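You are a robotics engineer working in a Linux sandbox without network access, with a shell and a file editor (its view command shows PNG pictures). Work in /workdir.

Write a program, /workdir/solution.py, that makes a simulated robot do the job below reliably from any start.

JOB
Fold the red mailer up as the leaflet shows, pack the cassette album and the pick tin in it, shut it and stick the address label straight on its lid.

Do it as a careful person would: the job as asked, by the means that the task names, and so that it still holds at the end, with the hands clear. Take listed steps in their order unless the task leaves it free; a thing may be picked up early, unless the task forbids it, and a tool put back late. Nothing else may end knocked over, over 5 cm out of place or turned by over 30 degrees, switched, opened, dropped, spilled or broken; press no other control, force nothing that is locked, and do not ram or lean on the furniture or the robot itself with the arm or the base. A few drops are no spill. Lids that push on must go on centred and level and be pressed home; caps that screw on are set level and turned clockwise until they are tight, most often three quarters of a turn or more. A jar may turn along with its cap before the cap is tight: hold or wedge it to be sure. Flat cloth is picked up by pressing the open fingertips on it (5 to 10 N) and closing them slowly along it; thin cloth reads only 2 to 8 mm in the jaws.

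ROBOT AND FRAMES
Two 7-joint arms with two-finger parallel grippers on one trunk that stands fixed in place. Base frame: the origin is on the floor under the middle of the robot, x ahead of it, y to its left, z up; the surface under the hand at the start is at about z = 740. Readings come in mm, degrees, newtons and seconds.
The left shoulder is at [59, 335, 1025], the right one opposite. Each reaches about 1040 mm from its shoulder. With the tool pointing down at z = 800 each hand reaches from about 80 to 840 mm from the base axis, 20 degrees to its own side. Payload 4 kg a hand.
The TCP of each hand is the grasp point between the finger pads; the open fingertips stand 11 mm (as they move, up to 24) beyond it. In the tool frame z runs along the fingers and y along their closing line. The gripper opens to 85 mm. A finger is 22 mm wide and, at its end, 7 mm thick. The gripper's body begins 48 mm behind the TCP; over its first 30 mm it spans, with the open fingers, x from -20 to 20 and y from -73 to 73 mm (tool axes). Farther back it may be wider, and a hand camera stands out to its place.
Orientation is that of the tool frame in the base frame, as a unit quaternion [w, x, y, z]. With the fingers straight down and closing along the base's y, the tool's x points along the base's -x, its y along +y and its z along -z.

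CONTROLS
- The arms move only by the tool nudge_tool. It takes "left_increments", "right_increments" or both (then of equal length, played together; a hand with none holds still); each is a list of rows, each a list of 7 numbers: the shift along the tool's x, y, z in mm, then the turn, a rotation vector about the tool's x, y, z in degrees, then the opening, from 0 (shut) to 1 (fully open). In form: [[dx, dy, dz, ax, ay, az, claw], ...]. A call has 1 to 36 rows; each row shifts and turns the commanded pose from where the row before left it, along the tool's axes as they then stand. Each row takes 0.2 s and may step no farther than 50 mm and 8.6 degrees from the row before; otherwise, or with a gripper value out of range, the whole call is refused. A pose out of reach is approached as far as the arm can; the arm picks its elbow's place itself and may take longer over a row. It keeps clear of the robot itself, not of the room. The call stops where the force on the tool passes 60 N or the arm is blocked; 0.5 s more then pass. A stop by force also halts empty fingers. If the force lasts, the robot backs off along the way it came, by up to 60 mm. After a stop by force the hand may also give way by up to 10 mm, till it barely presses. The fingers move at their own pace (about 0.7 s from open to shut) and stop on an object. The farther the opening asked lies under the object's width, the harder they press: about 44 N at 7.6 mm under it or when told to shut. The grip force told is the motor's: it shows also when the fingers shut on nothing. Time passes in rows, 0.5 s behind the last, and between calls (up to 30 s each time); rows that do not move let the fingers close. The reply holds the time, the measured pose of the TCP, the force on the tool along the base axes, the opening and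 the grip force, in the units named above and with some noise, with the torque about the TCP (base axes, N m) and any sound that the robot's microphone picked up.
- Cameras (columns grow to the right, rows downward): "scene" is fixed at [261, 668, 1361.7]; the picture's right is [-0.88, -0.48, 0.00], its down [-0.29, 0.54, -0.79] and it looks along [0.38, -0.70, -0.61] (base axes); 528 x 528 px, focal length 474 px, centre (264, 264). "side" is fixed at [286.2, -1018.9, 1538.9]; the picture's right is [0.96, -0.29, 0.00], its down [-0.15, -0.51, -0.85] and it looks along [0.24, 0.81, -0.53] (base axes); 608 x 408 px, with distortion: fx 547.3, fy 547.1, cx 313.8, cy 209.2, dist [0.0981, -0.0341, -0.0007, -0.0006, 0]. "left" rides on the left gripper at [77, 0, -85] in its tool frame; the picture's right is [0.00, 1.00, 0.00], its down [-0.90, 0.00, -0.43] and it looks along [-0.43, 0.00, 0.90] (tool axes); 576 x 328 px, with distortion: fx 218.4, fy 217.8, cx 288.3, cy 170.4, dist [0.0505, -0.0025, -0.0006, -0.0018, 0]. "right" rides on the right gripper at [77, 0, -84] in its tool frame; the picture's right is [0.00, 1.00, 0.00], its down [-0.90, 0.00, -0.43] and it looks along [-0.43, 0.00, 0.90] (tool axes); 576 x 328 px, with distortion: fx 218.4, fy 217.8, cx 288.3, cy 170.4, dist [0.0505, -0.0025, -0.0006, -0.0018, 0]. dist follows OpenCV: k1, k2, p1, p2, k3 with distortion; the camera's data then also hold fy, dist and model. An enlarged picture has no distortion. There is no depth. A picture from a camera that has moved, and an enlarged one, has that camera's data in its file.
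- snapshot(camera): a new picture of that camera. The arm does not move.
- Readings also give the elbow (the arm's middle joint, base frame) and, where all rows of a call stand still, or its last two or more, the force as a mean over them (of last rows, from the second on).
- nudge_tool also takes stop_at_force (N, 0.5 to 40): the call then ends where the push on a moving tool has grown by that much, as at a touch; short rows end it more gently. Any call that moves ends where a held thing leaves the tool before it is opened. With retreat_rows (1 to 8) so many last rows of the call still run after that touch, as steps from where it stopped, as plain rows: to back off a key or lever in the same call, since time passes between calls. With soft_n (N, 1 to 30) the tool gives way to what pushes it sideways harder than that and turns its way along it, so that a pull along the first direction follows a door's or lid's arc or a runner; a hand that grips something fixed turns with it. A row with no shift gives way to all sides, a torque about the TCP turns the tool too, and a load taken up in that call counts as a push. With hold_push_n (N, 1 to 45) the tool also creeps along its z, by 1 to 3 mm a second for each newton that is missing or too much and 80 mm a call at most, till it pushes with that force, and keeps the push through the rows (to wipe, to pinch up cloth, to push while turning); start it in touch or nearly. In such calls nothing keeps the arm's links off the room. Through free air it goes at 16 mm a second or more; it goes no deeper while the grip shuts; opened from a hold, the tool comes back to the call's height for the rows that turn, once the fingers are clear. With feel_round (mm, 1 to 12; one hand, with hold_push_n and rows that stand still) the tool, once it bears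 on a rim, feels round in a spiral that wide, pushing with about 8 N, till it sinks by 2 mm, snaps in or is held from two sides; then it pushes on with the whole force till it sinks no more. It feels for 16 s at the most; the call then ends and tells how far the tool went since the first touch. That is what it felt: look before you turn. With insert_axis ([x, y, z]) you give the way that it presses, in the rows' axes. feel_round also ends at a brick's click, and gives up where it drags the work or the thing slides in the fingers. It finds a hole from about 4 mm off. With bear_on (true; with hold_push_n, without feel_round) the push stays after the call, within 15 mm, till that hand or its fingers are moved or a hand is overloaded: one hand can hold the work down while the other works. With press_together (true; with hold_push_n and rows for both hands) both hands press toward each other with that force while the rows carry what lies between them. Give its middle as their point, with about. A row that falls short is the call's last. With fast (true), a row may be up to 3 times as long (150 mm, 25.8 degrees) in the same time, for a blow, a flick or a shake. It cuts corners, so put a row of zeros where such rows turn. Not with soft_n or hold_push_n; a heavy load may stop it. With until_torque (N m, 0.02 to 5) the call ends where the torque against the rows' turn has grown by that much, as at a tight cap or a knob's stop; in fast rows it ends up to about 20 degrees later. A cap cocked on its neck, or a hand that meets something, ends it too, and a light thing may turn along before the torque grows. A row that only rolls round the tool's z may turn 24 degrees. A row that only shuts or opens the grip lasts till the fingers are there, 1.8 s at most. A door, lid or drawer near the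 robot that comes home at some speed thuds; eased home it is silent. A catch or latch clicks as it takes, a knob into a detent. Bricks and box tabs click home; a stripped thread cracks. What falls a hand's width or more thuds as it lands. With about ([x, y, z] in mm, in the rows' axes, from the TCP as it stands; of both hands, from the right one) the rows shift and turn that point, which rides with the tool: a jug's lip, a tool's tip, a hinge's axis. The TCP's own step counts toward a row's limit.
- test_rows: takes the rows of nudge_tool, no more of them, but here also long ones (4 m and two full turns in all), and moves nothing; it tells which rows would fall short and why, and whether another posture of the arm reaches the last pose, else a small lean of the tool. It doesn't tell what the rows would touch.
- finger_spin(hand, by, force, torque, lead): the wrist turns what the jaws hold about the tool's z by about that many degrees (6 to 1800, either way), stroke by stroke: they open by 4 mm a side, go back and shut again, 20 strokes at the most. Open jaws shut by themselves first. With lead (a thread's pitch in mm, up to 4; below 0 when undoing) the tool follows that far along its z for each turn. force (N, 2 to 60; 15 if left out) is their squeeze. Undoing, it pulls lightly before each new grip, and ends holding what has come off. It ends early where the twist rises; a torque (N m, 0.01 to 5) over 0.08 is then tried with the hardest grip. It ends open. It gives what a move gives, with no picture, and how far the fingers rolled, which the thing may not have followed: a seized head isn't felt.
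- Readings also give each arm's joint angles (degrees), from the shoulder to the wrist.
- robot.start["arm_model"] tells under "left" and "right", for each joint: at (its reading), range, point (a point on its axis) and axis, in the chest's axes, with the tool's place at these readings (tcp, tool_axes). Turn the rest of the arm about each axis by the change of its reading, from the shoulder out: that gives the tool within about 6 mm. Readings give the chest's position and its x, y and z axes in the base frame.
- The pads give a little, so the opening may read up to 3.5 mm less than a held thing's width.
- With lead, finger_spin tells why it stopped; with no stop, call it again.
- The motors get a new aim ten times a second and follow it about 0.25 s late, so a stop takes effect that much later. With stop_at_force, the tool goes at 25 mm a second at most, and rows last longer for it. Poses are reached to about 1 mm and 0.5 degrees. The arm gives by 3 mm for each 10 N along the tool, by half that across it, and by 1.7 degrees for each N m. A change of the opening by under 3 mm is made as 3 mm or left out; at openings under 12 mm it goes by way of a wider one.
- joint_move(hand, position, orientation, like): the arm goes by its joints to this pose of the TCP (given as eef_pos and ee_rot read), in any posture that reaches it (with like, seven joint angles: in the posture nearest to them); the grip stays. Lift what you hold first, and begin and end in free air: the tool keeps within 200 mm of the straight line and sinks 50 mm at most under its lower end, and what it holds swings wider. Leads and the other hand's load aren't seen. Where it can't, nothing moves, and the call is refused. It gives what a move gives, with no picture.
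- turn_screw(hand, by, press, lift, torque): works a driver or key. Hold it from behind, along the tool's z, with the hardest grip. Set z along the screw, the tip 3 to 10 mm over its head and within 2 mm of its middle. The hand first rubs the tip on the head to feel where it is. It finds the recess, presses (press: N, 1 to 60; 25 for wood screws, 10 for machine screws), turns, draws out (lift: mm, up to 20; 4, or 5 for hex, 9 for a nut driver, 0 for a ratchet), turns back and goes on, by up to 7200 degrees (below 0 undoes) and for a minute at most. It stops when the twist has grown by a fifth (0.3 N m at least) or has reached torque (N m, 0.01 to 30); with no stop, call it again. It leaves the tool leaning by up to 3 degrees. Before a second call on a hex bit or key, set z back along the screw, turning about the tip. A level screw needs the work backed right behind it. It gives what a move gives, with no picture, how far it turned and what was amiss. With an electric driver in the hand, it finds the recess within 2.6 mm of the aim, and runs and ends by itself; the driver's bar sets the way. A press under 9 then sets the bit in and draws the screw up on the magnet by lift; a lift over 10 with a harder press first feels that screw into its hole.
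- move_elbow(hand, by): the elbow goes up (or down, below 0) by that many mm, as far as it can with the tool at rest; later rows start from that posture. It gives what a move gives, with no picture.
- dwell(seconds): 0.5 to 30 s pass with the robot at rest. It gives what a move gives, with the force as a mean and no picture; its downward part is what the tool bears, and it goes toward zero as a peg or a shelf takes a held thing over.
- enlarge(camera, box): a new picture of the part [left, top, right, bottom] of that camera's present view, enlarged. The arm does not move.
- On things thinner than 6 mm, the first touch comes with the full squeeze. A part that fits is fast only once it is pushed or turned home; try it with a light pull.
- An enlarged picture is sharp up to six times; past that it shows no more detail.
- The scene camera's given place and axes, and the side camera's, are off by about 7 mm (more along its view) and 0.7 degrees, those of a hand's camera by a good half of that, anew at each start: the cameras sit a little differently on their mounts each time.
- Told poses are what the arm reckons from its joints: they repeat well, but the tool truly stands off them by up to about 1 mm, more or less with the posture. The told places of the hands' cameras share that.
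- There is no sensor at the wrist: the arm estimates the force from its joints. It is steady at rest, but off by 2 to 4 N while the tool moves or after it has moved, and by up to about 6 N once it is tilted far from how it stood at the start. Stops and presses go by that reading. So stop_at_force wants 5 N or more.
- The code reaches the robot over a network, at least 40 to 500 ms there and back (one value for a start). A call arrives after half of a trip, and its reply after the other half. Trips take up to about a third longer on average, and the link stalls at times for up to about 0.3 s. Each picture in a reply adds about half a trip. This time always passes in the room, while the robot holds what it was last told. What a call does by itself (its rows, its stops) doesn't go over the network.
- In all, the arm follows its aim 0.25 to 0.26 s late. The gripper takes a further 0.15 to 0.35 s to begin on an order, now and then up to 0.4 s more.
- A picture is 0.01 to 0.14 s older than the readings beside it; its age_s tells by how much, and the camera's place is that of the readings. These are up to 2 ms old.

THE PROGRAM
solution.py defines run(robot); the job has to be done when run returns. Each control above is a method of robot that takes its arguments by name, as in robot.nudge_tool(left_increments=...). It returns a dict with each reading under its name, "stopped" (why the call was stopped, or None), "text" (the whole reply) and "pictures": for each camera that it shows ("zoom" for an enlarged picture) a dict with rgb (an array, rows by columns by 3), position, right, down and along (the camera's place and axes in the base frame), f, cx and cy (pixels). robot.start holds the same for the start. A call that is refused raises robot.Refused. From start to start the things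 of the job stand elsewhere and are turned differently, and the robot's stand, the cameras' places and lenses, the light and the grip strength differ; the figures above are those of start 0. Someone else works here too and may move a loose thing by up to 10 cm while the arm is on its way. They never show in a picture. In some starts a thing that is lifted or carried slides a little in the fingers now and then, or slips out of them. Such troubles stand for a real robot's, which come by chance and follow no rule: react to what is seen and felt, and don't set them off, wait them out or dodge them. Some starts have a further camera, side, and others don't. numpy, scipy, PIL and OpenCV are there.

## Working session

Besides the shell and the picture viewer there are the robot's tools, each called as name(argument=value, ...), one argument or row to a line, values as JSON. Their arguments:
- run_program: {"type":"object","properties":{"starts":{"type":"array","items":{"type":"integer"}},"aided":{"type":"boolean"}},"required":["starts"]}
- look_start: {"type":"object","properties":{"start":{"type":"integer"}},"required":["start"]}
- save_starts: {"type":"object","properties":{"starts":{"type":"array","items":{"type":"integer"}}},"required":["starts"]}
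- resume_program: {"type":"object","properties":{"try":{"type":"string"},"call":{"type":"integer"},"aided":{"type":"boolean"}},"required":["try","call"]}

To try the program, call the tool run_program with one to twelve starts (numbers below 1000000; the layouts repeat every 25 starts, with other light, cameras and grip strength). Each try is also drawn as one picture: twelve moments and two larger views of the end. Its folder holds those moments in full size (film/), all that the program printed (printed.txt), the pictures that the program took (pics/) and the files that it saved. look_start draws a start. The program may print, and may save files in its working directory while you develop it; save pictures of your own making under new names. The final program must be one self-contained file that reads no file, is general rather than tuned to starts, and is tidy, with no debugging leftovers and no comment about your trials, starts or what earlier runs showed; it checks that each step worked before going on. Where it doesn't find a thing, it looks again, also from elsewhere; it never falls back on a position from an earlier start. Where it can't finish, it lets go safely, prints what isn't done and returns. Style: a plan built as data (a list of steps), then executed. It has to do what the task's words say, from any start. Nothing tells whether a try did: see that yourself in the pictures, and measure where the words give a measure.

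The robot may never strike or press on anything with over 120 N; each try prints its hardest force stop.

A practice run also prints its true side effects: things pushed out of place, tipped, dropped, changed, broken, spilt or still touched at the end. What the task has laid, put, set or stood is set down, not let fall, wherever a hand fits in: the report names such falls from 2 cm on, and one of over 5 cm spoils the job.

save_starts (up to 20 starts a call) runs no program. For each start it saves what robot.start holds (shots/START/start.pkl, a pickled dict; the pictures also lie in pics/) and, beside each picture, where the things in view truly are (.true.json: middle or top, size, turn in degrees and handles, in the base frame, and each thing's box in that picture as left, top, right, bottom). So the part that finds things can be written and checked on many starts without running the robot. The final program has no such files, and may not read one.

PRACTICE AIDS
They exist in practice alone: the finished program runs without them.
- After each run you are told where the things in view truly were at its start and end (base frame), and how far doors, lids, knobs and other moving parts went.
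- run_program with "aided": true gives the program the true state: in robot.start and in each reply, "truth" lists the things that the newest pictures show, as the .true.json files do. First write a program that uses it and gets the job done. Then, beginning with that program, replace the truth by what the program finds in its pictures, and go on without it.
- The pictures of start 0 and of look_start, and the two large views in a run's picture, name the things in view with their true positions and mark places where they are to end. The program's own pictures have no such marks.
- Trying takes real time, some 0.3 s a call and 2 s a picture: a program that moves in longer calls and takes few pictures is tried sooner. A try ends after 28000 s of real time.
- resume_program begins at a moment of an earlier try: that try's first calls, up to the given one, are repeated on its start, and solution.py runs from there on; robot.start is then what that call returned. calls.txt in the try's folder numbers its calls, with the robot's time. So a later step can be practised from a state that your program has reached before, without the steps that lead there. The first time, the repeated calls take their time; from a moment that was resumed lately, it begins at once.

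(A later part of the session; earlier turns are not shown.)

View /workdir/view/both.png

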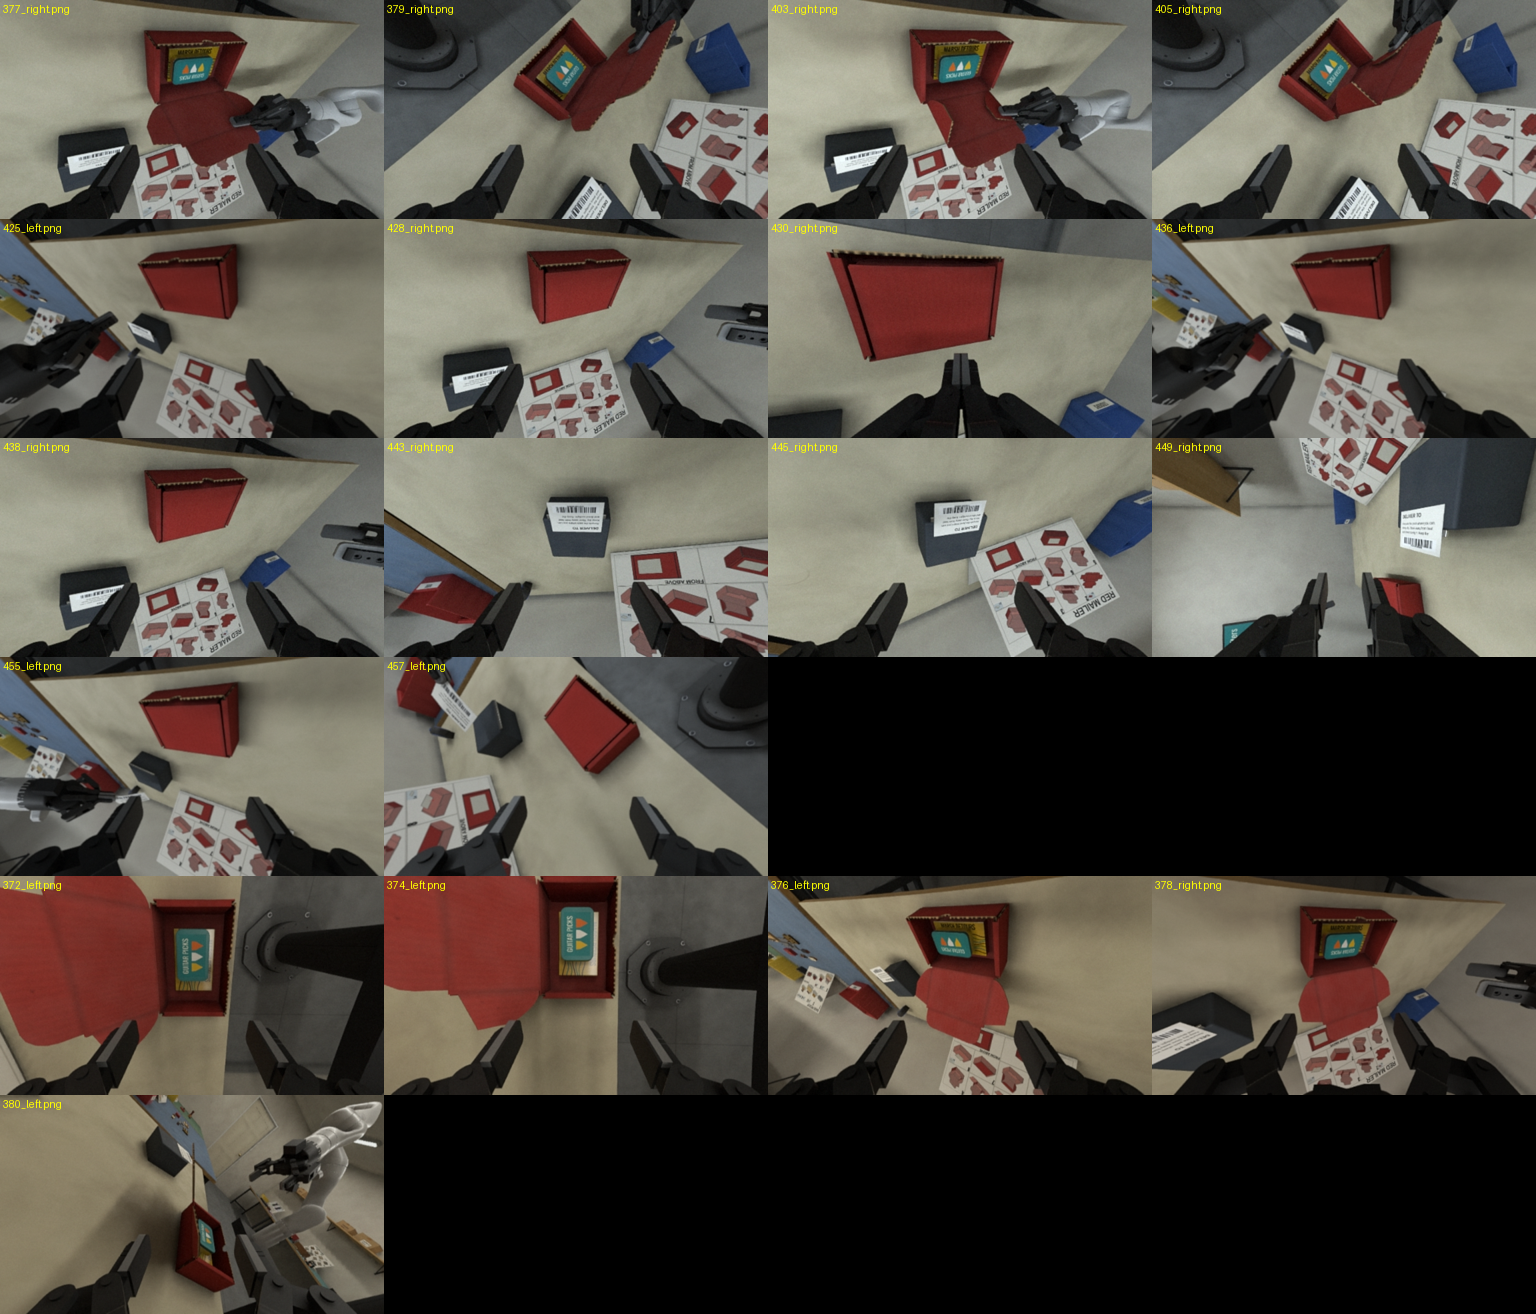

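run_program(
  starts=[312,313,314,315,316,317,318,319,320,321,322,323],
)

```text
start 312: the program ran to its end; ended at 1131 s after 430 calls; force stops 0; side effects: none; picture: runs/100_start312/film.png
truly, at the start (base frame, mm): red mailer middle [641.0, 79.0, 741.0], turned -113.0 degrees; cassette album middle [745.0, 385.0, 774.0], turned -94.0 degrees; red mailer inside top [644.0, 77.0, 743.0], turned -113.0 degrees; pick tin middle [569.0, 324.0, 750.0], turned -118.0 degrees; address label middle [691.0, -298.0, 816.0], turned -126.0 degrees; red mailer right inner wall middle [574.0, -79.0, 741.0], turned to 0.0 degrees (shut 90.0, open 0.0); red mailer left front ear middle [611.0, 209.0, 741.0], turned to -0.0 degrees (shut 90.0, open 0.0); red mailer right wall top middle [585.0, -53.0, 741.0], turned to 0.0 degrees (shut 90.0, open 0.0); red mailer right front ear middle [526.0, 9.0, 741.0], turned to -0.0 degrees (shut 90.0, open 0.0); red mailer left inner wall middle [707.0, 236.0, 741.0], turned to 0.0 degrees (shut 90.0, open 0.0); red mailer right outer wall middle [596.0, -26.0, 741.0], turned to -0.0 degrees (shut 90.0, open 0.0); red mailer left wall top middle [696.0, 210.0, 741.0], turned to 0.0 degrees (shut 90.0, open 0.0); red mailer left outer wall middle [685.0, 184.0, 741.0], turned to -0.0 degrees (shut 90.0, open 0.0); red mailer right back ear middle [670.0, -52.0, 741.0], turned to 0.0 degrees (shut 90.0, open 0.0); red mailer front wall middle [568.0, 110.0, 741.0], turned to 0.0 degrees (shut 90.0, open 0.0); red mailer left back ear middle [755.0, 148.0, 741.0], turned to 0.0 degrees (shut 90.0, open 0.0)
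truly, at the end (base frame, mm): red mailer middle [554.0, -12.0, 741.0], turned -86.0 degrees; cassette album middle [543.0, -15.0, 751.0], turned -86.0 degrees; red mailer inside top [558.0, -12.0, 743.0], turned -86.0 degrees; pick tin middle [551.0, -25.0, 770.0], turned -85.0 degrees; address label middle [560.0, -12.0, 792.0], turned -86.0 degrees; red mailer right wall top middle [560.0, -97.0, 793.0], turned to 87.8 degrees (shut 90.0, open 0.0); red mailer right front ear middle [529.0, -99.0, 767.0], turned to 89.4 degrees (shut 90.0, open 0.0); red mailer left wall top middle [548.0, 73.0, 793.0], turned to 87.8 degrees (shut 90.0, open 0.0); red mailer right outer wall middle [561.0, -100.0, 767.0], turned to 89.4 degrees (shut 90.0, open 0.0); red mailer right inner wall middle [560.0, -93.0, 768.0], turned to 91.4 degrees (shut 90.0, open 0.0); red mailer left front ear middle [516.0, 70.0, 767.0], turned to 89.4 degrees (shut 90.0, open 0.0); red mailer right lid wing middle [566.0, -84.0, 772.0], turned to 103.3 degrees (shut 90.0, open 0.0); red mailer left outer wall middle [548.0, 76.0, 767.0], turned to 89.4 degrees (shut 90.0, open 0.0); red mailer left inner wall middle [548.0, 69.0, 768.0], turned to 91.4 degrees (shut 90.0, open 0.0); red mailer right back ear middle [594.0, -95.0, 768.0], turned to 89.5 degrees (shut 90.0, open 0.0); red mailer left lid wing middle [555.0, 61.0, 772.0], turned to 103.3 degrees (shut 90.0, open 0.0)
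truly, parts that move: red mailer right inner wall turns from 90 (shut) to 0 (open) degrees: 0 at the start, 0 to 108.4 on the way, 91.4 at the end; red mailer left front ear turns from 90 (shut) to 0 (open) degrees: -0 at the start, -26.9 to 161 on the way, 89.4 at the end; red mailer right wall top turns from 90 (shut) to 0 (open) degrees: 0 at the start, 0 to 93.5 on the way, 87.8 at the end; red mailer right front ear turns from 90 (shut) to 0 (open) degrees: -0 at the start, -26.9 to 157.5 on the way, 89.4 at the end; red mailer left inner wall turns from 90 (shut) to 0 (open) degrees: 0 at the start, 0 to 109.4 on the way, 91.4 at the end; red mailer right outer wall turns from 90 (shut) to 0 (open) degrees: -0 at the start, -0 to 90.5 on the way, 89.4 at the end; red mailer left wall top turns from 90 (shut) to 0 (open) degrees: 0 at the start, 0 to 91.9 on the way, 87.8 at the end; red mailer left outer wall turns from 90 (shut) to 0 (open) degrees: -0 at the start, -0 to 90.5 on the way, 89.4 at the end

start 313: the program ran to its end; ended at 1171 s after 460 calls; force stops 0; side effects: none; picture: runs/100_start313/film.png
truly, at the start (base frame, mm): red mailer middle [627.0, 11.0, 741.0], turned -99.0 degrees; cassette album middle [749.0, 222.0, 774.0], turned -122.0 degrees; red mailer inside top [631.0, 10.0, 743.0], turned -99.0 degrees; pick tin middle [649.0, 362.0, 750.0], turned -103.0 degrees; address label middle [707.0, -270.0, 816.0], turned -77.0 degrees; red mailer right inner wall middle [601.0, -158.0, 741.0], turned to 0.0 degrees (shut 90.0, open 0.0); red mailer right front ear middle [533.0, -84.0, 741.0], turned to -0.0 degrees (shut 90.0, open 0.0); red mailer right wall top middle [605.0, -130.0, 741.0], turned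 to 0.0 degrees (shut 90.0, open 0.0); red mailer right outer wall middle [610.0, -102.0, 741.0], turned to -0.0 degrees (shut 90.0, open 0.0); red mailer right back ear middle [688.0, -108.0, 741.0], turned to 0.0 degrees (shut 90.0, open 0.0); red mailer front wall middle [549.0, 23.0, 741.0], turned to 0.0 degrees (shut 90.0, open 0.0); red mailer left front ear middle [567.0, 130.0, 741.0], turned to -0.0 degrees (shut 90.0, open 0.0); label feeder middle [759.0, -259.0, 777.0], turned -77.0 degrees; red mailer left inner wall middle [654.0, 180.0, 741.0], turned to 0.0 degrees (shut 90.0, open 0.0); red mailer left wall top middle [650.0, 152.0, 741.0], turned to 0.0 degrees (shut 90.0, open 0.0); red mailer back wall middle [706.0, -1.0, 741.0], turned to -0.0 degrees (shut 90.0, open 0.0)
truly, at the end (base frame, mm): red mailer middle [555.0, -12.0, 741.0], turned -87.0 degrees; cassette album middle [543.0, -15.0, 751.0], turned -87.0 degrees; red mailer inside top [559.0, -11.0, 743.0], turned -87.0 degrees; pick tin middle [550.0, -27.0, 770.0], turned -87.0 degrees; address label middle [561.0, -12.0, 792.0], turned -88.0 degrees; red mailer right wall top middle [560.0, -97.0, 793.0], turned to 88.5 degrees (shut 90.0, open 0.0); red mailer right front ear middle [528.0, -98.0, 767.0], turned to 89.4 degrees (shut 90.0, open 0.0); red mailer left wall top middle [551.0, 74.0, 793.0], turned to 88.6 degrees (shut 90.0, open 0.0); red mailer right outer wall middle [560.0, -100.0, 767.0], turned to 89.4 degrees (shut 90.0, open 0.0); red mailer right inner wall middle [560.0, -93.0, 768.0], turned to 90.7 degrees (shut 90.0, open 0.0); red mailer left front ear middle [519.0, 72.0, 767.0], turned to 89.4 degrees (shut 90.0, open 0.0); red mailer right lid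 wing middle [566.0, -84.0, 772.0], turned to 103.3 degrees (shut 90.0, open 0.0); red mailer left outer wall middle [551.0, 77.0, 767.0], turned to 89.4 degrees (shut 90.0, open 0.0); red mailer right back ear middle [593.0, -95.0, 768.0], turned to 89.4 degrees (shut 90.0, open 0.0); red mailer left inner wall middle [551.0, 70.0, 768.0], turned to 90.6 degrees (shut 90.0, open 0.0); red mailer left lid wing middle [558.0, 61.0, 772.0], turned to 103.3 degrees (shut 90.0, open 0.0)
truly, parts that move: red mailer right inner wall turns from 90 (shut) to 0 (open) degrees: 0 at the start, 0 to 108 on the way, 90.7 at the end; red mailer right front ear turns from 90 (shut) to 0 (open) degrees: -0 at the start, -27.9 to 155.5 on the way, 89.4 at the end; red mailer right wall top turns from 90 (shut) to 0 (open) degrees: 0 at the start, 0 to 94 on the way, 88.5 at the end; red mailer right outer wall turns from 90 (shut) to 0 (open) degrees: -0 at the start, -0 to 90.5 on the way, 89.4 at the end; red mailer right back ear turns from 90 (shut) to 0 (open) degrees: 0 at the start, 0 to 163.5 on the way, 89.4 at the end; red mailer front wall turns from 90 (shut) to 0 (open) degrees: 0 at the start, 0 to 146.7 on the way, 86.2 at the end; red mailer left front ear turns from 90 (shut) to 0 (open) degrees: -0 at the start, -27.9 to 159.2 on the way, 89.4 at the end; red mailer left inner wall turns from 90 (shut) to 0 (open) degrees: 0 at the start, 0 to 109.4 on the way, 90.6 at the end

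start 314: the program ran to its end; ended at 1072 s after 424 calls; force stops 0; side effects: none; picture: runs/100_start314/film.png
truly, at the start (base frame, mm): red mailer middle [613.0, -23.0, 741.0], turned -115.0 degrees; cassette album middle [729.0, 235.0, 774.0], turned -83.0 degrees; red mailer inside top [616.0, -24.0, 743.0], turned -115.0 degrees; pick tin middle [545.0, 287.0, 750.0], turned -88.0 degrees; address label middle [788.0, -246.0, 816.0], turned -114.0 degrees; red mailer left front ear middle [587.0, 108.0, 741.0], turned to -0.0 degrees (shut 90.0, open 0.0); red mailer right inner wall middle [542.0, -178.0, 741.0], turned to 0.0 degrees (shut 90.0, open 0.0); red mailer right wall top middle [553.0, -153.0, 741.0], turned to 0.0 degrees (shut 90.0, open 0.0); red mailer left inner wall middle [684.0, 133.0, 741.0], turned to 0.0 degrees (shut 90.0, open 0.0); red mailer right outer wall middle [565.0, -126.0, 741.0], turned to -0.0 degrees (shut 90.0, open 0.0); red mailer left wall top middle [672.0, 107.0, 741.0], turned to 0.0 degrees (shut 90.0, open 0.0); red mailer right front ear middle [497.0, -89.0, 741.0], turned to -0.0 degrees (shut 90.0, open 0.0); red mailer left outer wall middle [660.0, 81.0, 741.0], turned to -0.0 degrees (shut 90.0, open 0.0); red mailer right back ear middle [639.0, -154.0, 741.0], turned to 0.0 degrees (shut 90.0, open 0.0); red mailer front wall middle [541.0, 10.0, 741.0], turned to 0.0 degrees (shut 90.0, open 0.0); red mailer right lid wing middle [718.0, -175.0, 741.0], turned to 0.0 degrees (shut 90.0, open 0.0)
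truly, at the end (base frame, mm): red mailer middle [556.0, -10.0, 741.0], turned -87.0 degrees; cassette album middle [547.0, -12.0, 751.0], turned -86.0 degrees; red mailer inside top [560.0, -9.0, 743.0], turned -87.0 degrees; pick tin middle [551.0, -21.0, 770.0], turned -86.0 degrees; address label middle [562.0, -9.0, 792.0], turned -87.0 degrees; red mailer right wall top middle [561.0, -95.0, 793.0], turned to 89.9 degrees (shut 90.0, open 0.0); red mailer left wall top middle [551.0, 75.0, 793.0], turned to 89.5 degrees (shut 90.0, open 0.0); red mailer right front ear middle [529.0, -97.0, 767.0], turned to 89.4 degrees (shut 90.0, open 0.0); red mailer right outer wall middle [561.0, -98.0, 767.0], turned to 89.4 degrees (shut 90.0, open 0.0); red mailer right inner wall middle [561.0, -91.0, 768.0], turned to 89.3 degrees (shut 90.0, open 0.0); red mailer left front ear middle [519.0, 73.0, 767.0], turned to 89.4 degrees (shut 90.0, open 0.0); red mailer right lid wing middle [566.0, -82.0, 772.0], turned to 103.3 degrees (shut 90.0, open 0.0); red mailer left outer wall middle [551.0, 79.0, 767.0], turned to 89.4 degrees (shut 90.0, open 0.0); red mailer left inner wall middle [551.0, 72.0, 768.0], turned to 89.7 degrees (shut 90.0, open 0.0); red mailer right back ear middle [594.0, -93.0, 768.0], turned to 89.4 degrees (shut 90.0, open 0.0); red mailer left lid wing middle [557.0, 63.0, 772.0], turned to 103.3 degrees (shut 90.0, open 0.0)
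truly, parts that move: red mailer left front ear turns from 90 (shut) to 0 (open) degrees: -0 at the start, -26.7 to 159 on the way, 89.4 at the end; red mailer right inner wall turns from 90 (shut) to 0 (open) degrees: 0 at the start, 0 to 109.1 on the way, 89.3 at the end; red mailer right wall top turns from 90 (shut) to 0 (open) degrees: 0 at the start, 0 to 95.2 on the way, 89.9 at the end; red mailer left inner wall turns from 90 (shut) to 0 (open) degrees: 0 at the start, 0 to 109.4 on the way, 89.7 at the end; red mailer right outer wall turns from 90 (shut) to 0 (open) degrees: -0 at the start, -0 to 90.5 on the way, 89.4 at the end; red mailer left wall top turns from 90 (shut) to 0 (open) degrees: 0 at the start, 0 to 93 on the way, 89.5 at the end; red mailer right front ear turns from 90 (shut) to 0 (open) degrees: -0 at the start, -26.7 to 157.1 on the way, 89.4 at the end; red mailer left outer wall turns from 90 (shut) to 0 (open) degrees: -0 at the start, -0 to 90.5 on the way, 89.4 at the end

start 315: the program ran to its end; ended at 1067 s after 428 calls; force stops 0; side effects: none; picture: runs/100_start315/film.png
truly, at the start (base frame, mm): red mailer middle [606.0, 1.0, 741.0], turned -89.0 degrees; cassette album middle [866.0, 232.0, 774.0], turned -95.0 degrees; red mailer inside top [610.0, 2.0, 743.0], turned -89.0 degrees; pick tin middle [745.0, 328.0, 750.0], turned -109.0 degrees; address label middle [788.0, -256.0, 816.0], turned -63.0 degrees; red mailer right front ear middle [531.0, -109.0, 741.0], turned to -0.0 degrees (shut 90.0, open 0.0); red mailer right wall top middle [610.0, -141.0, 741.0], turned to 0.0 degrees (shut 90.0, open 0.0); red mailer right outer wall middle [609.0, -112.0, 741.0], turned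 to -0.0 degrees (shut 90.0, open 0.0); red mailer right inner wall middle [610.0, -170.0, 741.0], turned to 0.0 degrees (shut 90.0, open 0.0); red mailer front wall middle [527.0, 0.0, 741.0], turned to -0.0 degrees (shut 90.0, open 0.0); red mailer right back ear middle [687.0, -105.0, 741.0], turned to 0.0 degrees (shut 90.0, open 0.0); red mailer left inner wall middle [602.0, 173.0, 741.0], turned to 0.0 degrees (shut 90.0, open 0.0); red mailer left wall top middle [603.0, 144.0, 741.0], turned to 0.0 degrees (shut 90.0, open 0.0); red mailer back wall middle [686.0, 3.0, 741.0], turned to -0.0 degrees (shut 90.0, open 0.0); red mailer left front ear middle [525.0, 108.0, 741.0], turned to -0.0 degrees (shut 90.0, open 0.0); red mailer left outer wall middle [603.0, 115.0, 741.0], turned to -0.0 degrees (shut 90.0, open 0.0)
truly, at the end (base frame, mm): red mailer middle [630.0, -21.0, 741.0], turned -90.0 degrees; cassette album middle [625.0, -24.0, 751.0], turned -91.0 degrees; red mailer inside top [634.0, -21.0, 743.0], turned -90.0 degrees; pick tin middle [629.0, -33.0, 770.0], turned -90.0 degrees; address label middle [637.0, -23.0, 792.0], turned -90.0 degrees; red mailer right wall top middle [630.0, -106.0, 793.0], turned to 87.2 degrees (shut 90.0, open 0.0); red mailer right front ear middle [598.0, -106.0, 767.0], turned to 89.4 degrees (shut 90.0, open 0.0); red mailer right outer wall middle [630.0, -109.0, 767.0], turned to 89.4 degrees (shut 90.0, open 0.0); red mailer right inner wall middle [630.0, -102.0, 768.0], turned to 92.0 degrees (shut 90.0, open 0.0); red mailer left wall top middle [631.0, 65.0, 793.0], turned to 87.9 degrees (shut 90.0, open 0.0); red mailer right lid wing middle [637.0, -93.0, 772.0], turned to 103.3 degrees (shut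 90.0, open 0.0); red mailer left front ear middle [599.0, 65.0, 767.0], turned to 89.4 degrees (shut 90.0, open 0.0); red mailer right back ear middle [663.0, -106.0, 768.0], turned to 89.5 degrees (shut 90.0, open 0.0); red mailer left outer wall middle [631.0, 68.0, 767.0], turned to 89.4 degrees (shut 90.0, open 0.0); red mailer left inner wall middle [631.0, 61.0, 768.0], turned to 91.3 degrees (shut 90.0, open 0.0); red mailer front wall middle [575.0, -20.0, 767.0], turned to 86.6 degrees (shut 90.0, open 0.0)
truly, parts that move: red mailer right front ear turns from 90 (shut) to 0 (open) degrees: -0 at the start, -26.2 to 156.3 on the way, 89.4 at the end; red mailer right wall top turns from 90 (shut) to 0 (open) degrees: 0 at the start, 0 to 92.2 on the way, 87.2 at the end; red mailer right outer wall turns from 90 (shut) to 0 (open) degrees: -0 at the start, -0 to 90.5 on the way, 89.4 at the end; red mailer right inner wall turns from 90 (shut) to 0 (open) degrees: 0 at the start, 0 to 108 on the way, 92 at the end; red mailer front wall turns from 90 (shut) to 0 (open) degrees: -0 at the start, -0 to 145.5 on the way, 86.6 at the end; red mailer right back ear turns from 90 (shut) to 0 (open) degrees: 0 at the start, 0 to 167.6 on the way, 89.5 at the end; red mailer left inner wall turns from 90 (shut) to 0 (open) degrees: 0 at the start, 0 to 109 on the way, 91.3 at the end; red mailer left wall top turns from 90 (shut) to 0 (open) degrees: 0 at the start, 0 to 91.6 on the way, 87.9 at the end

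start 316: the program ran to its end; ended at 1151 s after 455 calls; force stops 0; side effects: none; picture: runs/100_start316/film.png
truly, at the start (base frame, mm): red mailer middle [612.0, 17.0, 741.0], turned -93.0 degrees; cassette album middle [836.0, 221.0, 774.0], turned -116.0 degrees; red mailer inside top [616.0, 17.0, 743.0], turned -93.0 degrees; pick tin middle [626.0, 358.0, 750.0], turned -111.0 degrees; address label middle [693.0, -290.0, 816.0], turned -94.0 degrees; red mailer left front ear middle [539.0, 129.0, 741.0], turned to -0.0 degrees (shut 90.0, open 0.0); red mailer left inner wall middle [620.0, 188.0, 741.0], turned to 0.0 degrees (shut 90.0, open 0.0); red mailer left wall top middle [618.0, 160.0, 741.0], turned to 0.0 degrees (shut 90.0, open 0.0); red mailer left outer wall middle [617.0, 131.0, 741.0], turned to -0.0 degrees (shut 90.0, open 0.0); red mailer right front ear middle [528.0, -88.0, 741.0], turned to -0.0 degrees (shut 90.0, open 0.0); red mailer right inner wall middle [604.0, -154.0, 741.0], turned to 0.0 degrees (shut 90.0, open 0.0); red mailer right wall top middle [605.0, -126.0, 741.0], turned to 0.0 degrees (shut 90.0, open 0.0); red mailer right outer wall middle [606.0, -97.0, 741.0], turned to -0.0 degrees (shut 90.0, open 0.0); red mailer front wall middle [532.0, 21.0, 741.0], turned to -0.0 degrees (shut 90.0, open 0.0); red mailer left back ear middle [695.0, 121.0, 741.0], turned to 0.0 degrees (shut 90.0, open 0.0); red mailer right back ear middle [685.0, -95.0, 741.0], turned to 0.0 degrees (shut 90.0, open 0.0)
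truly, at the end (base frame, mm): red mailer middle [610.0, -23.0, 741.0], turned -86.0 degrees; cassette album middle [597.0, -23.0, 751.0], turned -87.0 degrees; red mailer inside top [614.0, -22.0, 743.0], turned -86.0 degrees; pick tin middle [607.0, -34.0, 770.0], turned -86.0 degrees; address label middle [615.0, -21.0, 792.0], turned -86.0 degrees; red mailer right wall top middle [615.0, -108.0, 793.0], turned to 88.4 degrees (shut 90.0, open 0.0); red mailer right front ear middle [583.0, -110.0, 767.0], turned to 89.4 degrees (shut 90.0, open 0.0); red mailer right outer wall middle [616.0, -111.0, 767.0], turned to 89.4 degrees (shut 90.0, open 0.0); red mailer right inner wall middle [615.0, -104.0, 768.0], turned to 90.8 degrees (shut 90.0, open 0.0); red mailer left wall top middle [604.0, 62.0, 793.0], turned to 88.9 degrees (shut 90.0, open 0.0); red mailer right lid wing middle [621.0, -95.0, 772.0], turned to 103.3 degrees (shut 90.0, open 0.0); red mailer left front ear middle [572.0, 60.0, 767.0], turned to 89.4 degrees (shut 90.0, open 0.0); red mailer right back ear middle [649.0, -105.0, 768.0], turned to 89.4 degrees (shut 90.0, open 0.0); red mailer left outer wall middle [604.0, 66.0, 767.0], turned to 89.4 degrees (shut 90.0, open 0.0); red mailer left inner wall middle [604.0, 59.0, 768.0], turned to 90.3 degrees (shut 90.0, open 0.0); label feeder middle [746.0, -294.0, 777.0], turned -94.0 degrees
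truly, parts that move: red mailer left front ear turns from 90 (shut) to 0 (open) degrees: -0 at the start, -27.8 to 162.3 on the way, 89.4 at the end; red mailer left inner wall turns from 90 (shut) to 0 (open) degrees: 0 at the start, 0 to 109.5 on the way, 90.3 at the end; red mailer left wall top turns from 90 (shut) to 0 (open) degrees: 0 at the start, 0 to 91.9 on the way, 88.9 at the end; red mailer left outer wall turns from 90 (shut) to 0 (open) degrees: -0 at the start, -0 to 90.5 on the way, 89.4 at the end; red mailer right front ear turns from 90 (shut) to 0 (open) degrees: -0 at the start, -27.8 to 155.6 on the way, 89.4 at the end; red mailer right inner wall turns from 90 (shut) to 0 (open) degrees: 0 at the start, 0 to 109.2 on the way, 90.8 at the end; red mailer right wall top turns from 90 (shut) to 0 (open) degrees: 0 at the start, 0 to 94.3 on the way, 88.4 at the end; red mailer right outer wall turns from 90 (shut) to 0 (open) degrees: -0 at the start, -0 to 90.6 on the way, 89.4 at the end

start 317: the program ran to its end; ended at 1288 s after 456 calls; force stops 0; side effects: none; picture: runs/100_start317/film.png
truly, at the start (base frame, mm): red mailer middle [595.0, -31.0, 741.0], turned -84.0 degrees; cassette album middle [859.0, 250.0, 774.0], turned -110.0 degrees; red mailer inside top [599.0, -31.0, 743.0], turned -84.0 degrees; pick tin middle [722.0, 334.0, 750.0], turned -92.0 degrees; address label middle [739.0, -320.0, 816.0], turned -54.0 degrees; red mailer right front ear middle [529.0, -147.0, 741.0], turned to -0.0 degrees (shut 90.0, open 0.0); red mailer right inner wall middle [613.0, -201.0, 741.0], turned to 0.0 degrees (shut 90.0, open 0.0); red mailer right wall top middle [610.0, -173.0, 741.0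], turned to 0.0 degrees (shut 90.0, open 0.0); red mailer right outer wall middle [607.0, -144.0, 741.0], turned to -0.0 degrees (shut 90.0, open 0.0); red mailer left inner wall middle [577.0, 139.0, 741.0], turned to 0.0 degrees (shut 90.0, open 0.0); red mailer left wall top middle [580.0, 111.0, 741.0], turned to 0.0 degrees (shut 90.0, open 0.0); red mailer front wall middle [516.0, -40.0, 741.0], turned to 0.0 degrees (shut 90.0, open 0.0); red mailer right back ear middle [684.0, -131.0, 741.0], turned to 0.0 degrees (shut 90.0, open 0.0); red mailer left outer wall middle [583.0, 82.0, 741.0], turned to -0.0 degrees (shut 90.0, open 0.0); red mailer left front ear middle [506.0, 68.0, 741.0], turned to -0.0 degrees (shut 90.0, open 0.0); red mailer left back ear middle [661.0, 85.0, 741.0], turned to 0.0 degrees (shut 90.0, open 0.0)
truly, at the end (base frame, mm): red mailer middle [630.0, -13.0, 741.0], turned -91.0 degrees; cassette album middle [618.0, -15.0, 751.0], turned -90.0 degrees; pick tin middle [625.0, -25.0, 770.0], turned -91.0 degrees; address label middle [636.0, -15.0, 792.0], turned -91.0 degrees; red mailer right wall top middle [629.0, -98.0, 793.0], turned to 88.0 degrees (shut 90.0, open 0.0); red mailer right front ear middle [597.0, -98.0, 767.0], turned to 89.4 degrees (shut 90.0, open 0.0); red mailer left wall top middle [631.0, 72.0, 793.0], turned to 90.2 degrees (shut 90.0, open 0.0); red mailer right outer wall middle [629.0, -102.0, 767.0], turned to 89.4 degrees (shut 90.0, open 0.0); red mailer left front ear middle [599.0, 73.0, 767.0], turned to 89.4 degrees (shut 90.0, open 0.0); red mailer right inner wall middle [629.0, -94.0, 768.0], turned to 91.2 degrees (shut 90.0, open 0.0); red mailer right lid wing middle [635.0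, -86.0, 772.0], turned to 103.3 degrees (shut 90.0, open 0.0); red mailer left outer wall middle [631.0, 76.0, 767.0], turned to 89.4 degrees (shut 90.0, open 0.0); red mailer right back ear middle [662.0, -99.0, 768.0], turned to 89.4 degrees (shut 90.0, open 0.0); red mailer left inner wall middle [631.0, 68.0, 767.0], turned to 89.0 degrees (shut 90.0, open 0.0); red mailer left lid wing middle [637.0, 60.0, 772.0], turned to 103.3 degrees (shut 90.0, open 0.0); red mailer front wall middle [575.0, -12.0, 767.0], turned to 87.1 degrees (shut 90.0, open 0.0)
truly, parts that move: red mailer right front ear turns from 90 (shut) to 0 (open) degrees: -0 at the start, -27.9 to 155.1 on the way, 89.4 at the end; red mailer right inner wall turns from 90 (shut) to 0 (open) degrees: 0 at the start, 0 to 109.6 on the way, 91.2 at the end; red mailer right wall top turns from 90 (shut) to 0 (open) degrees: 0 at the start, 0 to 94 on the way, 88 at the end; red mailer right outer wall turns from 90 (shut) to 0 (open) degrees: -0 at the start, -0 to 90.5 on the way, 89.4 at the end; red mailer left inner wall turns from 90 (shut) to 0 (open) degrees: 0 at the start, 0 to 109.2 on the way, 89 at the end; red mailer left wall top turns from 90 (shut) to 0 (open) degrees: 0 at the start, 0 to 92.7 on the way, 90.2 at the end; red mailer front wall turns from 90 (shut) to 0 (open) degrees: 0 at the start, 0 to 146.5 on the way, 87.1 at the end; red mailer right back ear turns from 90 (shut) to 0 (open) degrees: 0 at the start, 0 to 167 on the way, 89.4 at the end

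start 318: the program ran to its end; ended at 1092 s after 435 calls; force stops 0; side effects: none; picture: runs/100_start318/film.png
truly, at the start (base frame, mm): red mailer middle [626.0, -30.0, 741.0], turned -74.0 degrees; cassette album middle [781.0, 236.0, 774.0], turned -110.0 degrees; red mailer inside top [629.0, -29.0, 743.0], turned -74.0 degrees; pick tin middle [542.0, 293.0, 750.0], turned -101.0 degrees; address label middle [571.0, -350.0, 816.0], turned -76.0 degrees; red mailer right front ear middle [581.0, -156.0, 741.0], turned to -0.0 degrees (shut 90.0, open 0.0); label feeder middle [623.0, -338.0, 777.0], turned -76.0 degrees; red mailer front wall middle [549.0, -52.0, 741.0], turned to 0.0 degrees (shut 90.0, open 0.0); red mailer right outer wall middle [657.0, -139.0, 741.0], turned to -0.0 degrees (shut 90.0, open 0.0); red mailer right wall top middle [665.0, -167.0, 741.0], turned to 0.0 degrees (shut 90.0, open 0.0); red mailer right inner wall middle [673.0, -194.0, 741.0], turned to 0.0 degrees (shut 90.0, open 0.0); red mailer right back ear middle [731.0, -112.0, 741.0], turned to 0.0 degrees (shut 90.0, open 0.0); red mailer left front ear middle [520.0, 52.0, 741.0], turned to -0.0 degrees (shut 90.0, open 0.0); red mailer back wall middle [702.0, -7.0, 741.0], turned to -0.0 degrees (shut 90.0, open 0.0); red mailer left outer wall middle [594.0, 80.0, 741.0], turned to -0.0 degrees (shut 90.0, open 0.0); red mailer left inner wall middle [578.0, 135.0, 741.0], turned to 0.0 degrees (shut 90.0, open 0.0)
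truly, at the end (base frame, mm): red mailer middle [557.0, -9.0, 741.0], turned -87.0 degrees; cassette album middle [544.0, -11.0, 751.0], turned -87.0 degrees; red mailer inside top [561.0, -8.0, 743.0], turned -87.0 degrees; pick tin middle [550.0, -22.0, 770.0], turned -87.0 degrees; address label middle [563.0, -8.0, 792.0], turned -88.0 degrees; label feeder middle [623.0, -338.0, 777.0], turned -76.0 degrees; red mailer right wall top middle [561.0, -94.0, 793.0], turned to 87.0 degrees (shut 90.0, open 0.0); red mailer left wall top middle [552.0, 77.0, 793.0], turned to 88.0 degrees (shut 90.0, open 0.0); red mailer right front ear middle [528.0, -95.0, 768.0], turned to 89.4 degrees (shut 90.0, open 0.0); red mailer right outer wall middle [561.0, -97.0, 767.0], turned to 89.4 degrees (shut 90.0, open 0.0); red mailer left front ear middle [520.0, 75.0, 768.0], turned to 89.4 degrees (shut 90.0, open 0.0); red mailer right inner wall middle [561.0, -90.0, 768.0], turned to 92.2 degrees (shut 90.0, open 0.0); red mailer left outer wall middle [552.0, 80.0, 767.0], turned to 89.4 degrees (shut 90.0, open 0.0); red mailer right lid wing middle [567.0, -81.0, 772.0], turned to 103.3 degrees (shut 90.0, open 0.0); red mailer left inner wall middle [552.0, 73.0, 768.0], turned to 91.2 degrees (shut 90.0, open 0.0); red mailer left lid wing middle [560.0, 64.0, 772.0], turned to 103.3 degrees (shut 90.0, open 0.0)
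truly, parts that move: red mailer right front ear turns from 90 (shut) to 0 (open) degrees: -0 at the start, -27.9 to 158.2 on the way, 89.4 at the end; red mailer front wall turns from 90 (shut) to 0 (open) degrees: 0 at the start, 0 to 146.7 on the way, 84.9 at the end; red mailer right outer wall turns from 90 (shut) to 0 (open) degrees: -0 at the start, -0 to 90.6 on the way, 89.4 at the end; red mailer right wall top turns from 90 (shut) to 0 (open) degrees: 0 at the start, 0 to 89.8 on the way, 87 at the end; red mailer right inner wall turns from 90 (shut) to 0 (open) degrees: 0 at the start, 0 to 108.4 on the way, 92.2 at the end; red mailer right back ear turns from 90 (shut) to 0 (open) degrees: 0 at the start, 0 to 167.5 on the way, 89.4 at the end; red mailer left front ear turns from 90 (shut) to 0 (open) degrees: -0 at the start, -27.9 to 163.5 on the way, 89.4 at the end; red mailer back wall turns from 90 (shut) to 0 (open) degrees: -0 at the start, -3 to 108.3 on the way, 83.8 at the end

start 319: the program ran to its end; ended at 1074 s after 425 calls; force stops 0; side effects: none; picture: runs/100_start319/film.png
truly, at the start (base frame, mm): red mailer middle [598.0, -21.0, 741.0], turned -84.0 degrees; cassette album middle [828.0, 255.0, 774.0], turned -70.0 degrees; red mailer inside top [602.0, -20.0, 743.0], turned -84.0 degrees; pick tin middle [714.0, 318.0, 750.0], turned -84.0 degrees; address label middle [789.0, -235.0, 816.0], turned -122.0 degrees; red mailer left inner wall middle [581.0, 150.0, 741.0], turned to 0.0 degrees (shut 90.0, open 0.0); red mailer left wall top middle [584.0, 122.0, 741.0], turned to 0.0 degrees (shut 90.0, open 0.0); red mailer left front ear middle [510.0, 80.0, 741.0], turned to -0.0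 degrees (shut 90.0, open 0.0); red mailer right front ear middle [531.0, -136.0, 741.0], turned to -0.0 degrees (shut 90.0, open 0.0); red mailer left outer wall middle [587.0, 93.0, 741.0], turned to -0.0 degrees (shut 90.0, open 0.0); red mailer front wall middle [520.0, -28.0, 741.0], turned to 0.0 degrees (shut 90.0, open 0.0); red mailer right outer wall middle [610.0, -134.0, 741.0], turned to -0.0 degrees (shut 90.0, open 0.0); red mailer right wall top middle [613.0, -163.0, 741.0], turned to 0.0 degrees (shut 90.0, open 0.0); red mailer left back ear middle [666.0, 95.0, 741.0], turned to 0.0 degrees (shut 90.0, open 0.0); red mailer right inner wall middle [615.0, -191.0, 741.0], turned to 0.0 degrees (shut 90.0, open 0.0); red mailer right back ear middle [687.0, -121.0, 741.0], turned to 0.0 degrees (shut 90.0, open 0.0)
truly, at the end (base frame, mm): red mailer middle [563.0, -8.0, 741.0], turned -86.0 degrees; cassette album middle [551.0, -9.0, 751.0], turned -86.0 degrees; red mailer inside top [567.0, -8.0, 743.0], turned -86.0 degrees; pick tin middle [558.0, -20.0, 770.0], turned -85.0 degrees; address label middle [568.0, -7.0, 792.0], turned -86.0 degrees; red mailer right wall top middle [570.0, -93.0, 793.0], turned to 88.6 degrees (shut 90.0, open 0.0); red mailer left wall top middle [557.0, 77.0, 793.0], turned to 89.3 degrees (shut 90.0, open 0.0); red mailer right front ear middle [536.0, -96.0, 768.0], turned to 89.4 degrees (shut 90.0, open 0.0); red mailer left front ear middle [524.0, 74.0, 768.0], turned to 89.4 degrees (shut 90.0, open 0.0); red mailer right outer wall middle [570.0, -96.0, 767.0], turned to 89.4 degrees (shut 90.0, open 0.0); red mailer right inner wall middle [569.0, -89.0, 768.0], turned to 90.6 degrees (shut 90.0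, open 0.0); red mailer left outer wall middle [556.0, 80.0, 767.0], turned to 89.4 degrees (shut 90.0, open 0.0); red mailer right lid wing middle [575.0, -80.0, 772.0], turned to 103.3 degrees (shut 90.0, open 0.0); red mailer left inner wall middle [557.0, 73.0, 768.0], turned to 89.9 degrees (shut 90.0, open 0.0); red mailer left lid wing middle [564.0, 65.0, 772.0], turned to 103.3 degrees (shut 90.0, open 0.0); red mailer right back ear middle [603.0, -91.0, 768.0], turned to 89.4 degrees (shut 90.0, open 0.0)
truly, parts that move: red mailer left inner wall turns from 90 (shut) to 0 (open) degrees: 0 at the start, 0 to 109 on the way, 89.9 at the end; red mailer left wall top turns from 90 (shut) to 0 (open) degrees: 0 at the start, 0 to 91.7 on the way, 89.3 at the end; red mailer left front ear turns from 90 (shut) to 0 (open) degrees: -0 at the start, -27.9 to 161.1 on the way, 89.4 at the end; red mailer right front ear turns from 90 (shut) to 0 (open) degrees: -0 at the start, -27.9 to 156.7 on the way, 89.4 at the end; red mailer left outer wall turns from 90 (shut) to 0 (open) degrees: -0 at the start, -0 to 90.5 on the way, 89.4 at the end; red mailer front wall turns from 90 (shut) to 0 (open) degrees: 0 at the start, 0 to 146.7 on the way, 84 at the end; red mailer right outer wall turns from 90 (shut) to 0 (open) degrees: -0 at the start, -0 to 90.5 on the way, 89.4 at the end; red mailer right wall top turns from 90 (shut) to 0 (open) degrees: 0 at the start, 0 to 94.2 on the way, 88.6 at the end

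start 320: the program ran to its end; ended at 1015 s after 420 calls; force stops 0; side effects: none; picture: runs/100_start320/film.png
truly, at the start (base frame, mm): red mailer middle [607.0, 14.0, 741.0], turned -77.0 degrees; cassette album middle [770.0, 229.0, 774.0], turned -109.0 degrees; red mailer inside top [611.0, 15.0, 743.0], turned -77.0 degrees; pick tin middle [631.0, 378.0, 750.0], turned -121.0 degrees; address label middle [652.0, -322.0, 816.0], turned -123.0 degrees; red mailer right front ear middle [555.0, -109.0, 741.0], turned to -0.0 degrees (shut 90.0, open 0.0); red mailer left inner wall middle [568.0, 181.0, 741.0], turned to 0.0 degrees (shut 90.0, open 0.0); red mailer left wall top middle [575.0, 153.0, 741.0], turned to 0.0 degrees (shut 90.0, open 0.0); red mailer front wall middle [529.0, -4.0, 741.0], turned to 0.0 degrees (shut 90.0, open 0.0); red mailer left front ear middle [506.0, 102.0, 741.0], turned to -0.0 degrees (shut 90.0, open 0.0); red mailer left outer wall middle [581.0, 125.0, 741.0], turned to -0.0 degrees (shut 90.0, open 0.0); red mailer right outer wall middle [632.0, -97.0, 741.0], turned to -0.0 degrees (shut 90.0, open 0.0); red mailer right wall top middle [639.0, -125.0, 741.0], turned to 0.0 degrees (shut 90.0, open 0.0); red mailer right inner wall middle [645.0, -153.0, 741.0], turned to 0.0 degrees (shut 90.0, open 0.0); red mailer left back ear middle [659.0, 137.0, 741.0], turned to 0.0 degrees (shut 90.0, open 0.0); red mailer right back ear middle [707.0, -74.0, 741.0], turned to 0.0 degrees (shut 90.0, open 0.0)
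truly, at the end (base frame, mm): red mailer middle [559.0, -14.0, 741.0], turned -88.0 degrees; cassette album middle [547.0, -17.0, 751.0], turned -87.0 degrees; red mailer inside top [563.0, -14.0, 743.0], turned -88.0 degrees; address label middle [566.0, -14.0, 792.0], turned -88.0 degrees; red mailer right wall top middle [562.0, -99.0, 793.0], turned to 87.1 degrees (shut 90.0, open 0.0); red mailer right front ear middle [530.0, -100.0, 767.0], turned to 89.4 degrees (shut 90.0, open 0.0); red mailer left wall top middle [555.0, 72.0, 793.0], turned to 87.4 degrees (shut 90.0, open 0.0); red mailer right outer wall middle [562.0, -102.0, 767.0], turned to 89.4 degrees (shut 90.0, open 0.0); red mailer right inner wall middle [562.0, -95.0, 768.0], turned to 92.0 degrees (shut 90.0, open 0.0); red mailer right lid wing middle [568.0, -86.0, 772.0], turned to 103.3 degrees (shut 90.0, open 0.0); red mailer left front ear middle [524.0, 70.0, 767.0], turned to 89.4 degrees (shut 90.0, open 0.0); label feeder middle [696.0, -351.0, 777.0], turned -123.0 degrees; red mailer left outer wall middle [555.0, 75.0, 767.0], turned to 89.4 degrees (shut 90.0, open 0.0); red mailer right back ear middle [595.0, -98.0, 768.0], turned to 89.4 degrees (shut 90.0, open 0.0); red mailer left inner wall middle [556.0, 68.0, 768.0], turned to 91.7 degrees (shut 90.0, open 0.0); red mailer left lid wing middle [562.0, 59.0, 772.0], turned to 103.3 degrees (shut 90.0, open 0.0)
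truly, parts that move: red mailer right front ear turns from 90 (shut) to 0 (open) degrees: -0 at the start, -27.9 to 155 on the way, 89.4 at the end; red mailer left inner wall turns from 90 (shut) to 0 (open) degrees: 0 at the start, 0 to 108.7 on the way, 91.7 at the end; red mailer left wall top turns from 90 (shut) to 0 (open) degrees: 0 at the start, 0 to 91.6 on the way, 87.4 at the end; red mailer front wall turns from 90 (shut) to 0 (open) degrees: 0 at the start, 0 to 146.6 on the way, 86.8 at the end; red mailer left front ear turns from 90 (shut) to 0 (open) degrees: -0 at the start, -27.9 to 158.6 on the way, 89.4 at the end; red mailer left outer wall turns from 90 (shut) to 0 (open) degrees: -0 at the start, -0 to 90.5 on the way, 89.4 at the end; red mailer right outer wall turns from 90 (shut) to 0 (open) degrees: -0 at the start, -0 to 90.5 on the way, 89.4 at the end; red mailer right wall top turns from 90 (shut) to 0 (open) degrees: 0 at the start, 0 to 92.8 on the way, 87.1 at the end

start 321: the program ran to its end; ended at 1215 s after 456 calls; force stops 0; side effects: none; picture: runs/100_start321/film.png
truly, at the start (base frame, mm): red mailer middle [629.0, 71.0, 741.0], turned -99.0 degrees; cassette album middle [842.0, 225.0, 774.0], turned -86.0 degrees; red mailer inside top [633.0, 70.0, 743.0], turned -99.0 degrees; pick tin middle [774.0, 271.0, 750.0], turned -100.0 degrees; address label middle [759.0, -322.0, 816.0], turned -67.0 degrees; red mailer left front ear middle [570.0, 190.0, 741.0], turned to -0.0 degrees (shut 90.0, open 0.0); red mailer left inner wall middle [657.0, 239.0, 741.0], turned to 0.0 degrees (shut 90.0, open 0.0); red mailer left wall top middle [653.0, 212.0, 741.0], turned to 0.0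 degrees (shut 90.0, open 0.0); red mailer left outer wall middle [648.0, 183.0, 741.0], turned to -0.0 degrees (shut 90.0, open 0.0); red mailer front wall middle [551.0, 84.0, 741.0], turned to 0.0 degrees (shut 90.0, open 0.0); red mailer right front ear middle [534.0, -23.0, 741.0], turned to -0.0 degrees (shut 90.0, open 0.0); red mailer right inner wall middle [601.0, -98.0, 741.0], turned to 0.0 degrees (shut 90.0, open 0.0); red mailer right wall top middle [606.0, -70.0, 741.0], turned to 0.0 degrees (shut 90.0, open 0.0); red mailer left back ear middle [724.0, 165.0, 741.0], turned to 0.0 degrees (shut 90.0, open 0.0); red mailer right outer wall middle [611.0, -42.0, 741.0], turned to -0.0 degrees (shut 90.0, open 0.0); red mailer back wall middle [708.0, 58.0, 741.0], turned to -0.0 degrees (shut 90.0, open 0.0)
truly, at the end (base frame, mm): red mailer middle [631.0, -10.0, 741.0], turned -87.0 degrees; cassette album middle [623.0, -13.0, 751.0], turned -87.0 degrees; red mailer inside top [635.0, -10.0, 743.0], turned -87.0 degrees; pick tin middle [629.0, -23.0, 770.0], turned -87.0 degrees; address label middle [637.0, -11.0, 792.0], turned -89.0 degrees; red mailer right wall top middle [635.0, -95.0, 793.0], turned to 88.2 degrees (shut 90.0, open 0.0); red mailer right front ear middle [603.0, -97.0, 767.0], turned to 89.4 degrees (shut 90.0, open 0.0); red mailer left wall top middle [627.0, 75.0, 793.0], turned to 88.2 degrees (shut 90.0, open 0.0); red mailer left front ear middle [595.0, 73.0, 767.0], turned to 89.4 degrees (shut 90.0, open 0.0); red mailer right outer wall middle [635.0, -99.0, 767.0], turned to 89.4 degrees (shut 90.0, open 0.0); red mailer right inner wall middle [635.0, -92.0, 768.0], turned to 91.0 degrees (shut 90.0, open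 0.0); red mailer left outer wall middle [627.0, 78.0, 767.0], turned to 89.4 degrees (shut 90.0, open 0.0); red mailer right lid wing middle [641.0, -83.0, 772.0], turned to 103.3 degrees (shut 90.0, open 0.0); red mailer left inner wall middle [627.0, 71.0, 768.0], turned to 91.0 degrees (shut 90.0, open 0.0); red mailer left lid wing middle [634.0, 63.0, 772.0], turned to 103.3 degrees (shut 90.0, open 0.0); red mailer right back ear middle [668.0, -94.0, 768.0], turned to 89.4 degrees (shut 90.0, open 0.0)
truly, parts that move: red mailer left front ear turns from 90 (shut) to 0 (open) degrees: -0 at the start, -27.9 to 159.4 on the way, 89.4 at the end; red mailer left inner wall turns from 90 (shut) to 0 (open) degrees: 0 at the start, 0 to 109.2 on the way, 91 at the end; red mailer left wall top turns from 90 (shut) to 0 (open) degrees: 0 at the start, 0 to 91.6 on the way, 88.2 at the end; red mailer left outer wall turns from 90 (shut) to 0 (open) degrees: -0 at the start, -0 to 90.5 on the way, 89.4 at the end; red mailer front wall turns from 90 (shut) to 0 (open) degrees: 0 at the start, 0 to 146.5 on the way, 87.2 at the end; red mailer right front ear turns from 90 (shut) to 0 (open) degrees: -0 at the start, -27.9 to 155.6 on the way, 89.4 at the end; red mailer right inner wall turns from 90 (shut) to 0 (open) degrees: 0 at the start, 0 to 108.9 on the way, 91 at the end; red mailer right wall top turns from 90 (shut) to 0 (open) degrees: 0 at the start, 0 to 93.3 on the way, 88.2 at the end

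start 322: the program ran to its end; ended at 1063 s after 424 calls; force stops 0; side effects: none; picture: runs/100_start322/film.png
truly, at the start (base frame, mm): red mailer middle [633.0, 1.0, 741.0], turned -85.0 degrees; cassette album middle [741.0, 218.0, 774.0], turned -69.0 degrees; red mailer inside top [637.0, 2.0, 743.0], turned -85.0 degrees; pick tin middle [746.0, 333.0, 750.0], turned -102.0 degrees; address label middle [728.0, -198.0, 816.0], turned -106.0 degrees; red mailer left inner wall middle [619.0, 172.0, 741.0], turned to 0.0 degrees (shut 90.0, open 0.0); red mailer left wall top middle [621.0, 144.0, 741.0], turned to 0.0 degrees (shut 90.0, open 0.0); red mailer left front ear middle [546.0, 103.0, 741.0], turned to -0.0 degrees (shut 90.0, open 0.0); red mailer right front ear middle [565.0, -113.0, 741.0], turned to -0.0 degrees (shut 90.0, open 0.0); red mailer left outer wall middle [624.0, 115.0, 741.0], turned to -0.0 degrees (shut 90.0, open 0.0); red mailer front wall middle [555.0, -5.0, 741.0], turned to 0.0 degrees (shut 90.0, open 0.0); red mailer left back ear middle [702.0, 116.0, 741.0], turned to 0.0 degrees (shut 90.0, open 0.0); red mailer right wall top middle [646.0, -141.0, 741.0], turned to 0.0 degrees (shut 90.0, open 0.0); red mailer right inner wall middle [648.0, -169.0, 741.0], turned to 0.0 degrees (shut 90.0, open 0.0); red mailer right outer wall middle [643.0, -112.0, 741.0], turned to -0.0 degrees (shut 90.0, open 0.0); red mailer left lid wing middle [783.0, 110.0, 741.0], turned to 0.0 degrees (shut 90.0, open 0.0)
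truly, at the end (base frame, mm): red mailer middle [561.0, -10.0, 741.0], turned -87.0 degrees; cassette album middle [551.0, -13.0, 751.0], turned -87.0 degrees; red mailer inside top [565.0, -10.0, 743.0], turned -87.0 degrees; pick tin middle [556.0, -22.0, 770.0], turned -87.0 degrees; address label middle [567.0, -10.0, 792.0], turned -88.0 degrees; red mailer right wall top middle [565.0, -95.0, 793.0], turned to 90.2 degrees (shut 90.0, open 0.0); red mailer right front ear middle [533.0, -97.0, 767.0], turned to 89.4 degrees (shut 90.0, open 0.0); red mailer left wall top middle [557.0, 75.0, 793.0], turned to 90.1 degrees (shut 90.0, open 0.0); red mailer right outer wall middle [565.0, -99.0, 767.0], turned to 89.4 degrees (shut 90.0, open 0.0); red mailer right inner wall middle [564.0, -91.0, 767.0], turned to 89.0 degrees (shut 90.0, open 0.0); red mailer left front ear middle [525.0, 73.0, 767.0], turned to 89.4 degrees (shut 90.0, open 0.0); red mailer right lid wing middle [570.0, -83.0, 772.0], turned to 103.3 degrees (shut 90.0, open 0.0); red mailer left outer wall middle [557.0, 78.0, 767.0], turned to 89.4 degrees (shut 90.0, open 0.0); red mailer left inner wall middle [557.0, 71.0, 767.0], turned to 89.1 degrees (shut 90.0, open 0.0); red mailer right back ear middle [597.0, -94.0, 768.0], turned to 89.4 degrees (shut 90.0, open 0.0); red mailer left lid wing middle [563.0, 63.0, 772.0], turned to 103.3 degrees (shut 90.0, open 0.0)
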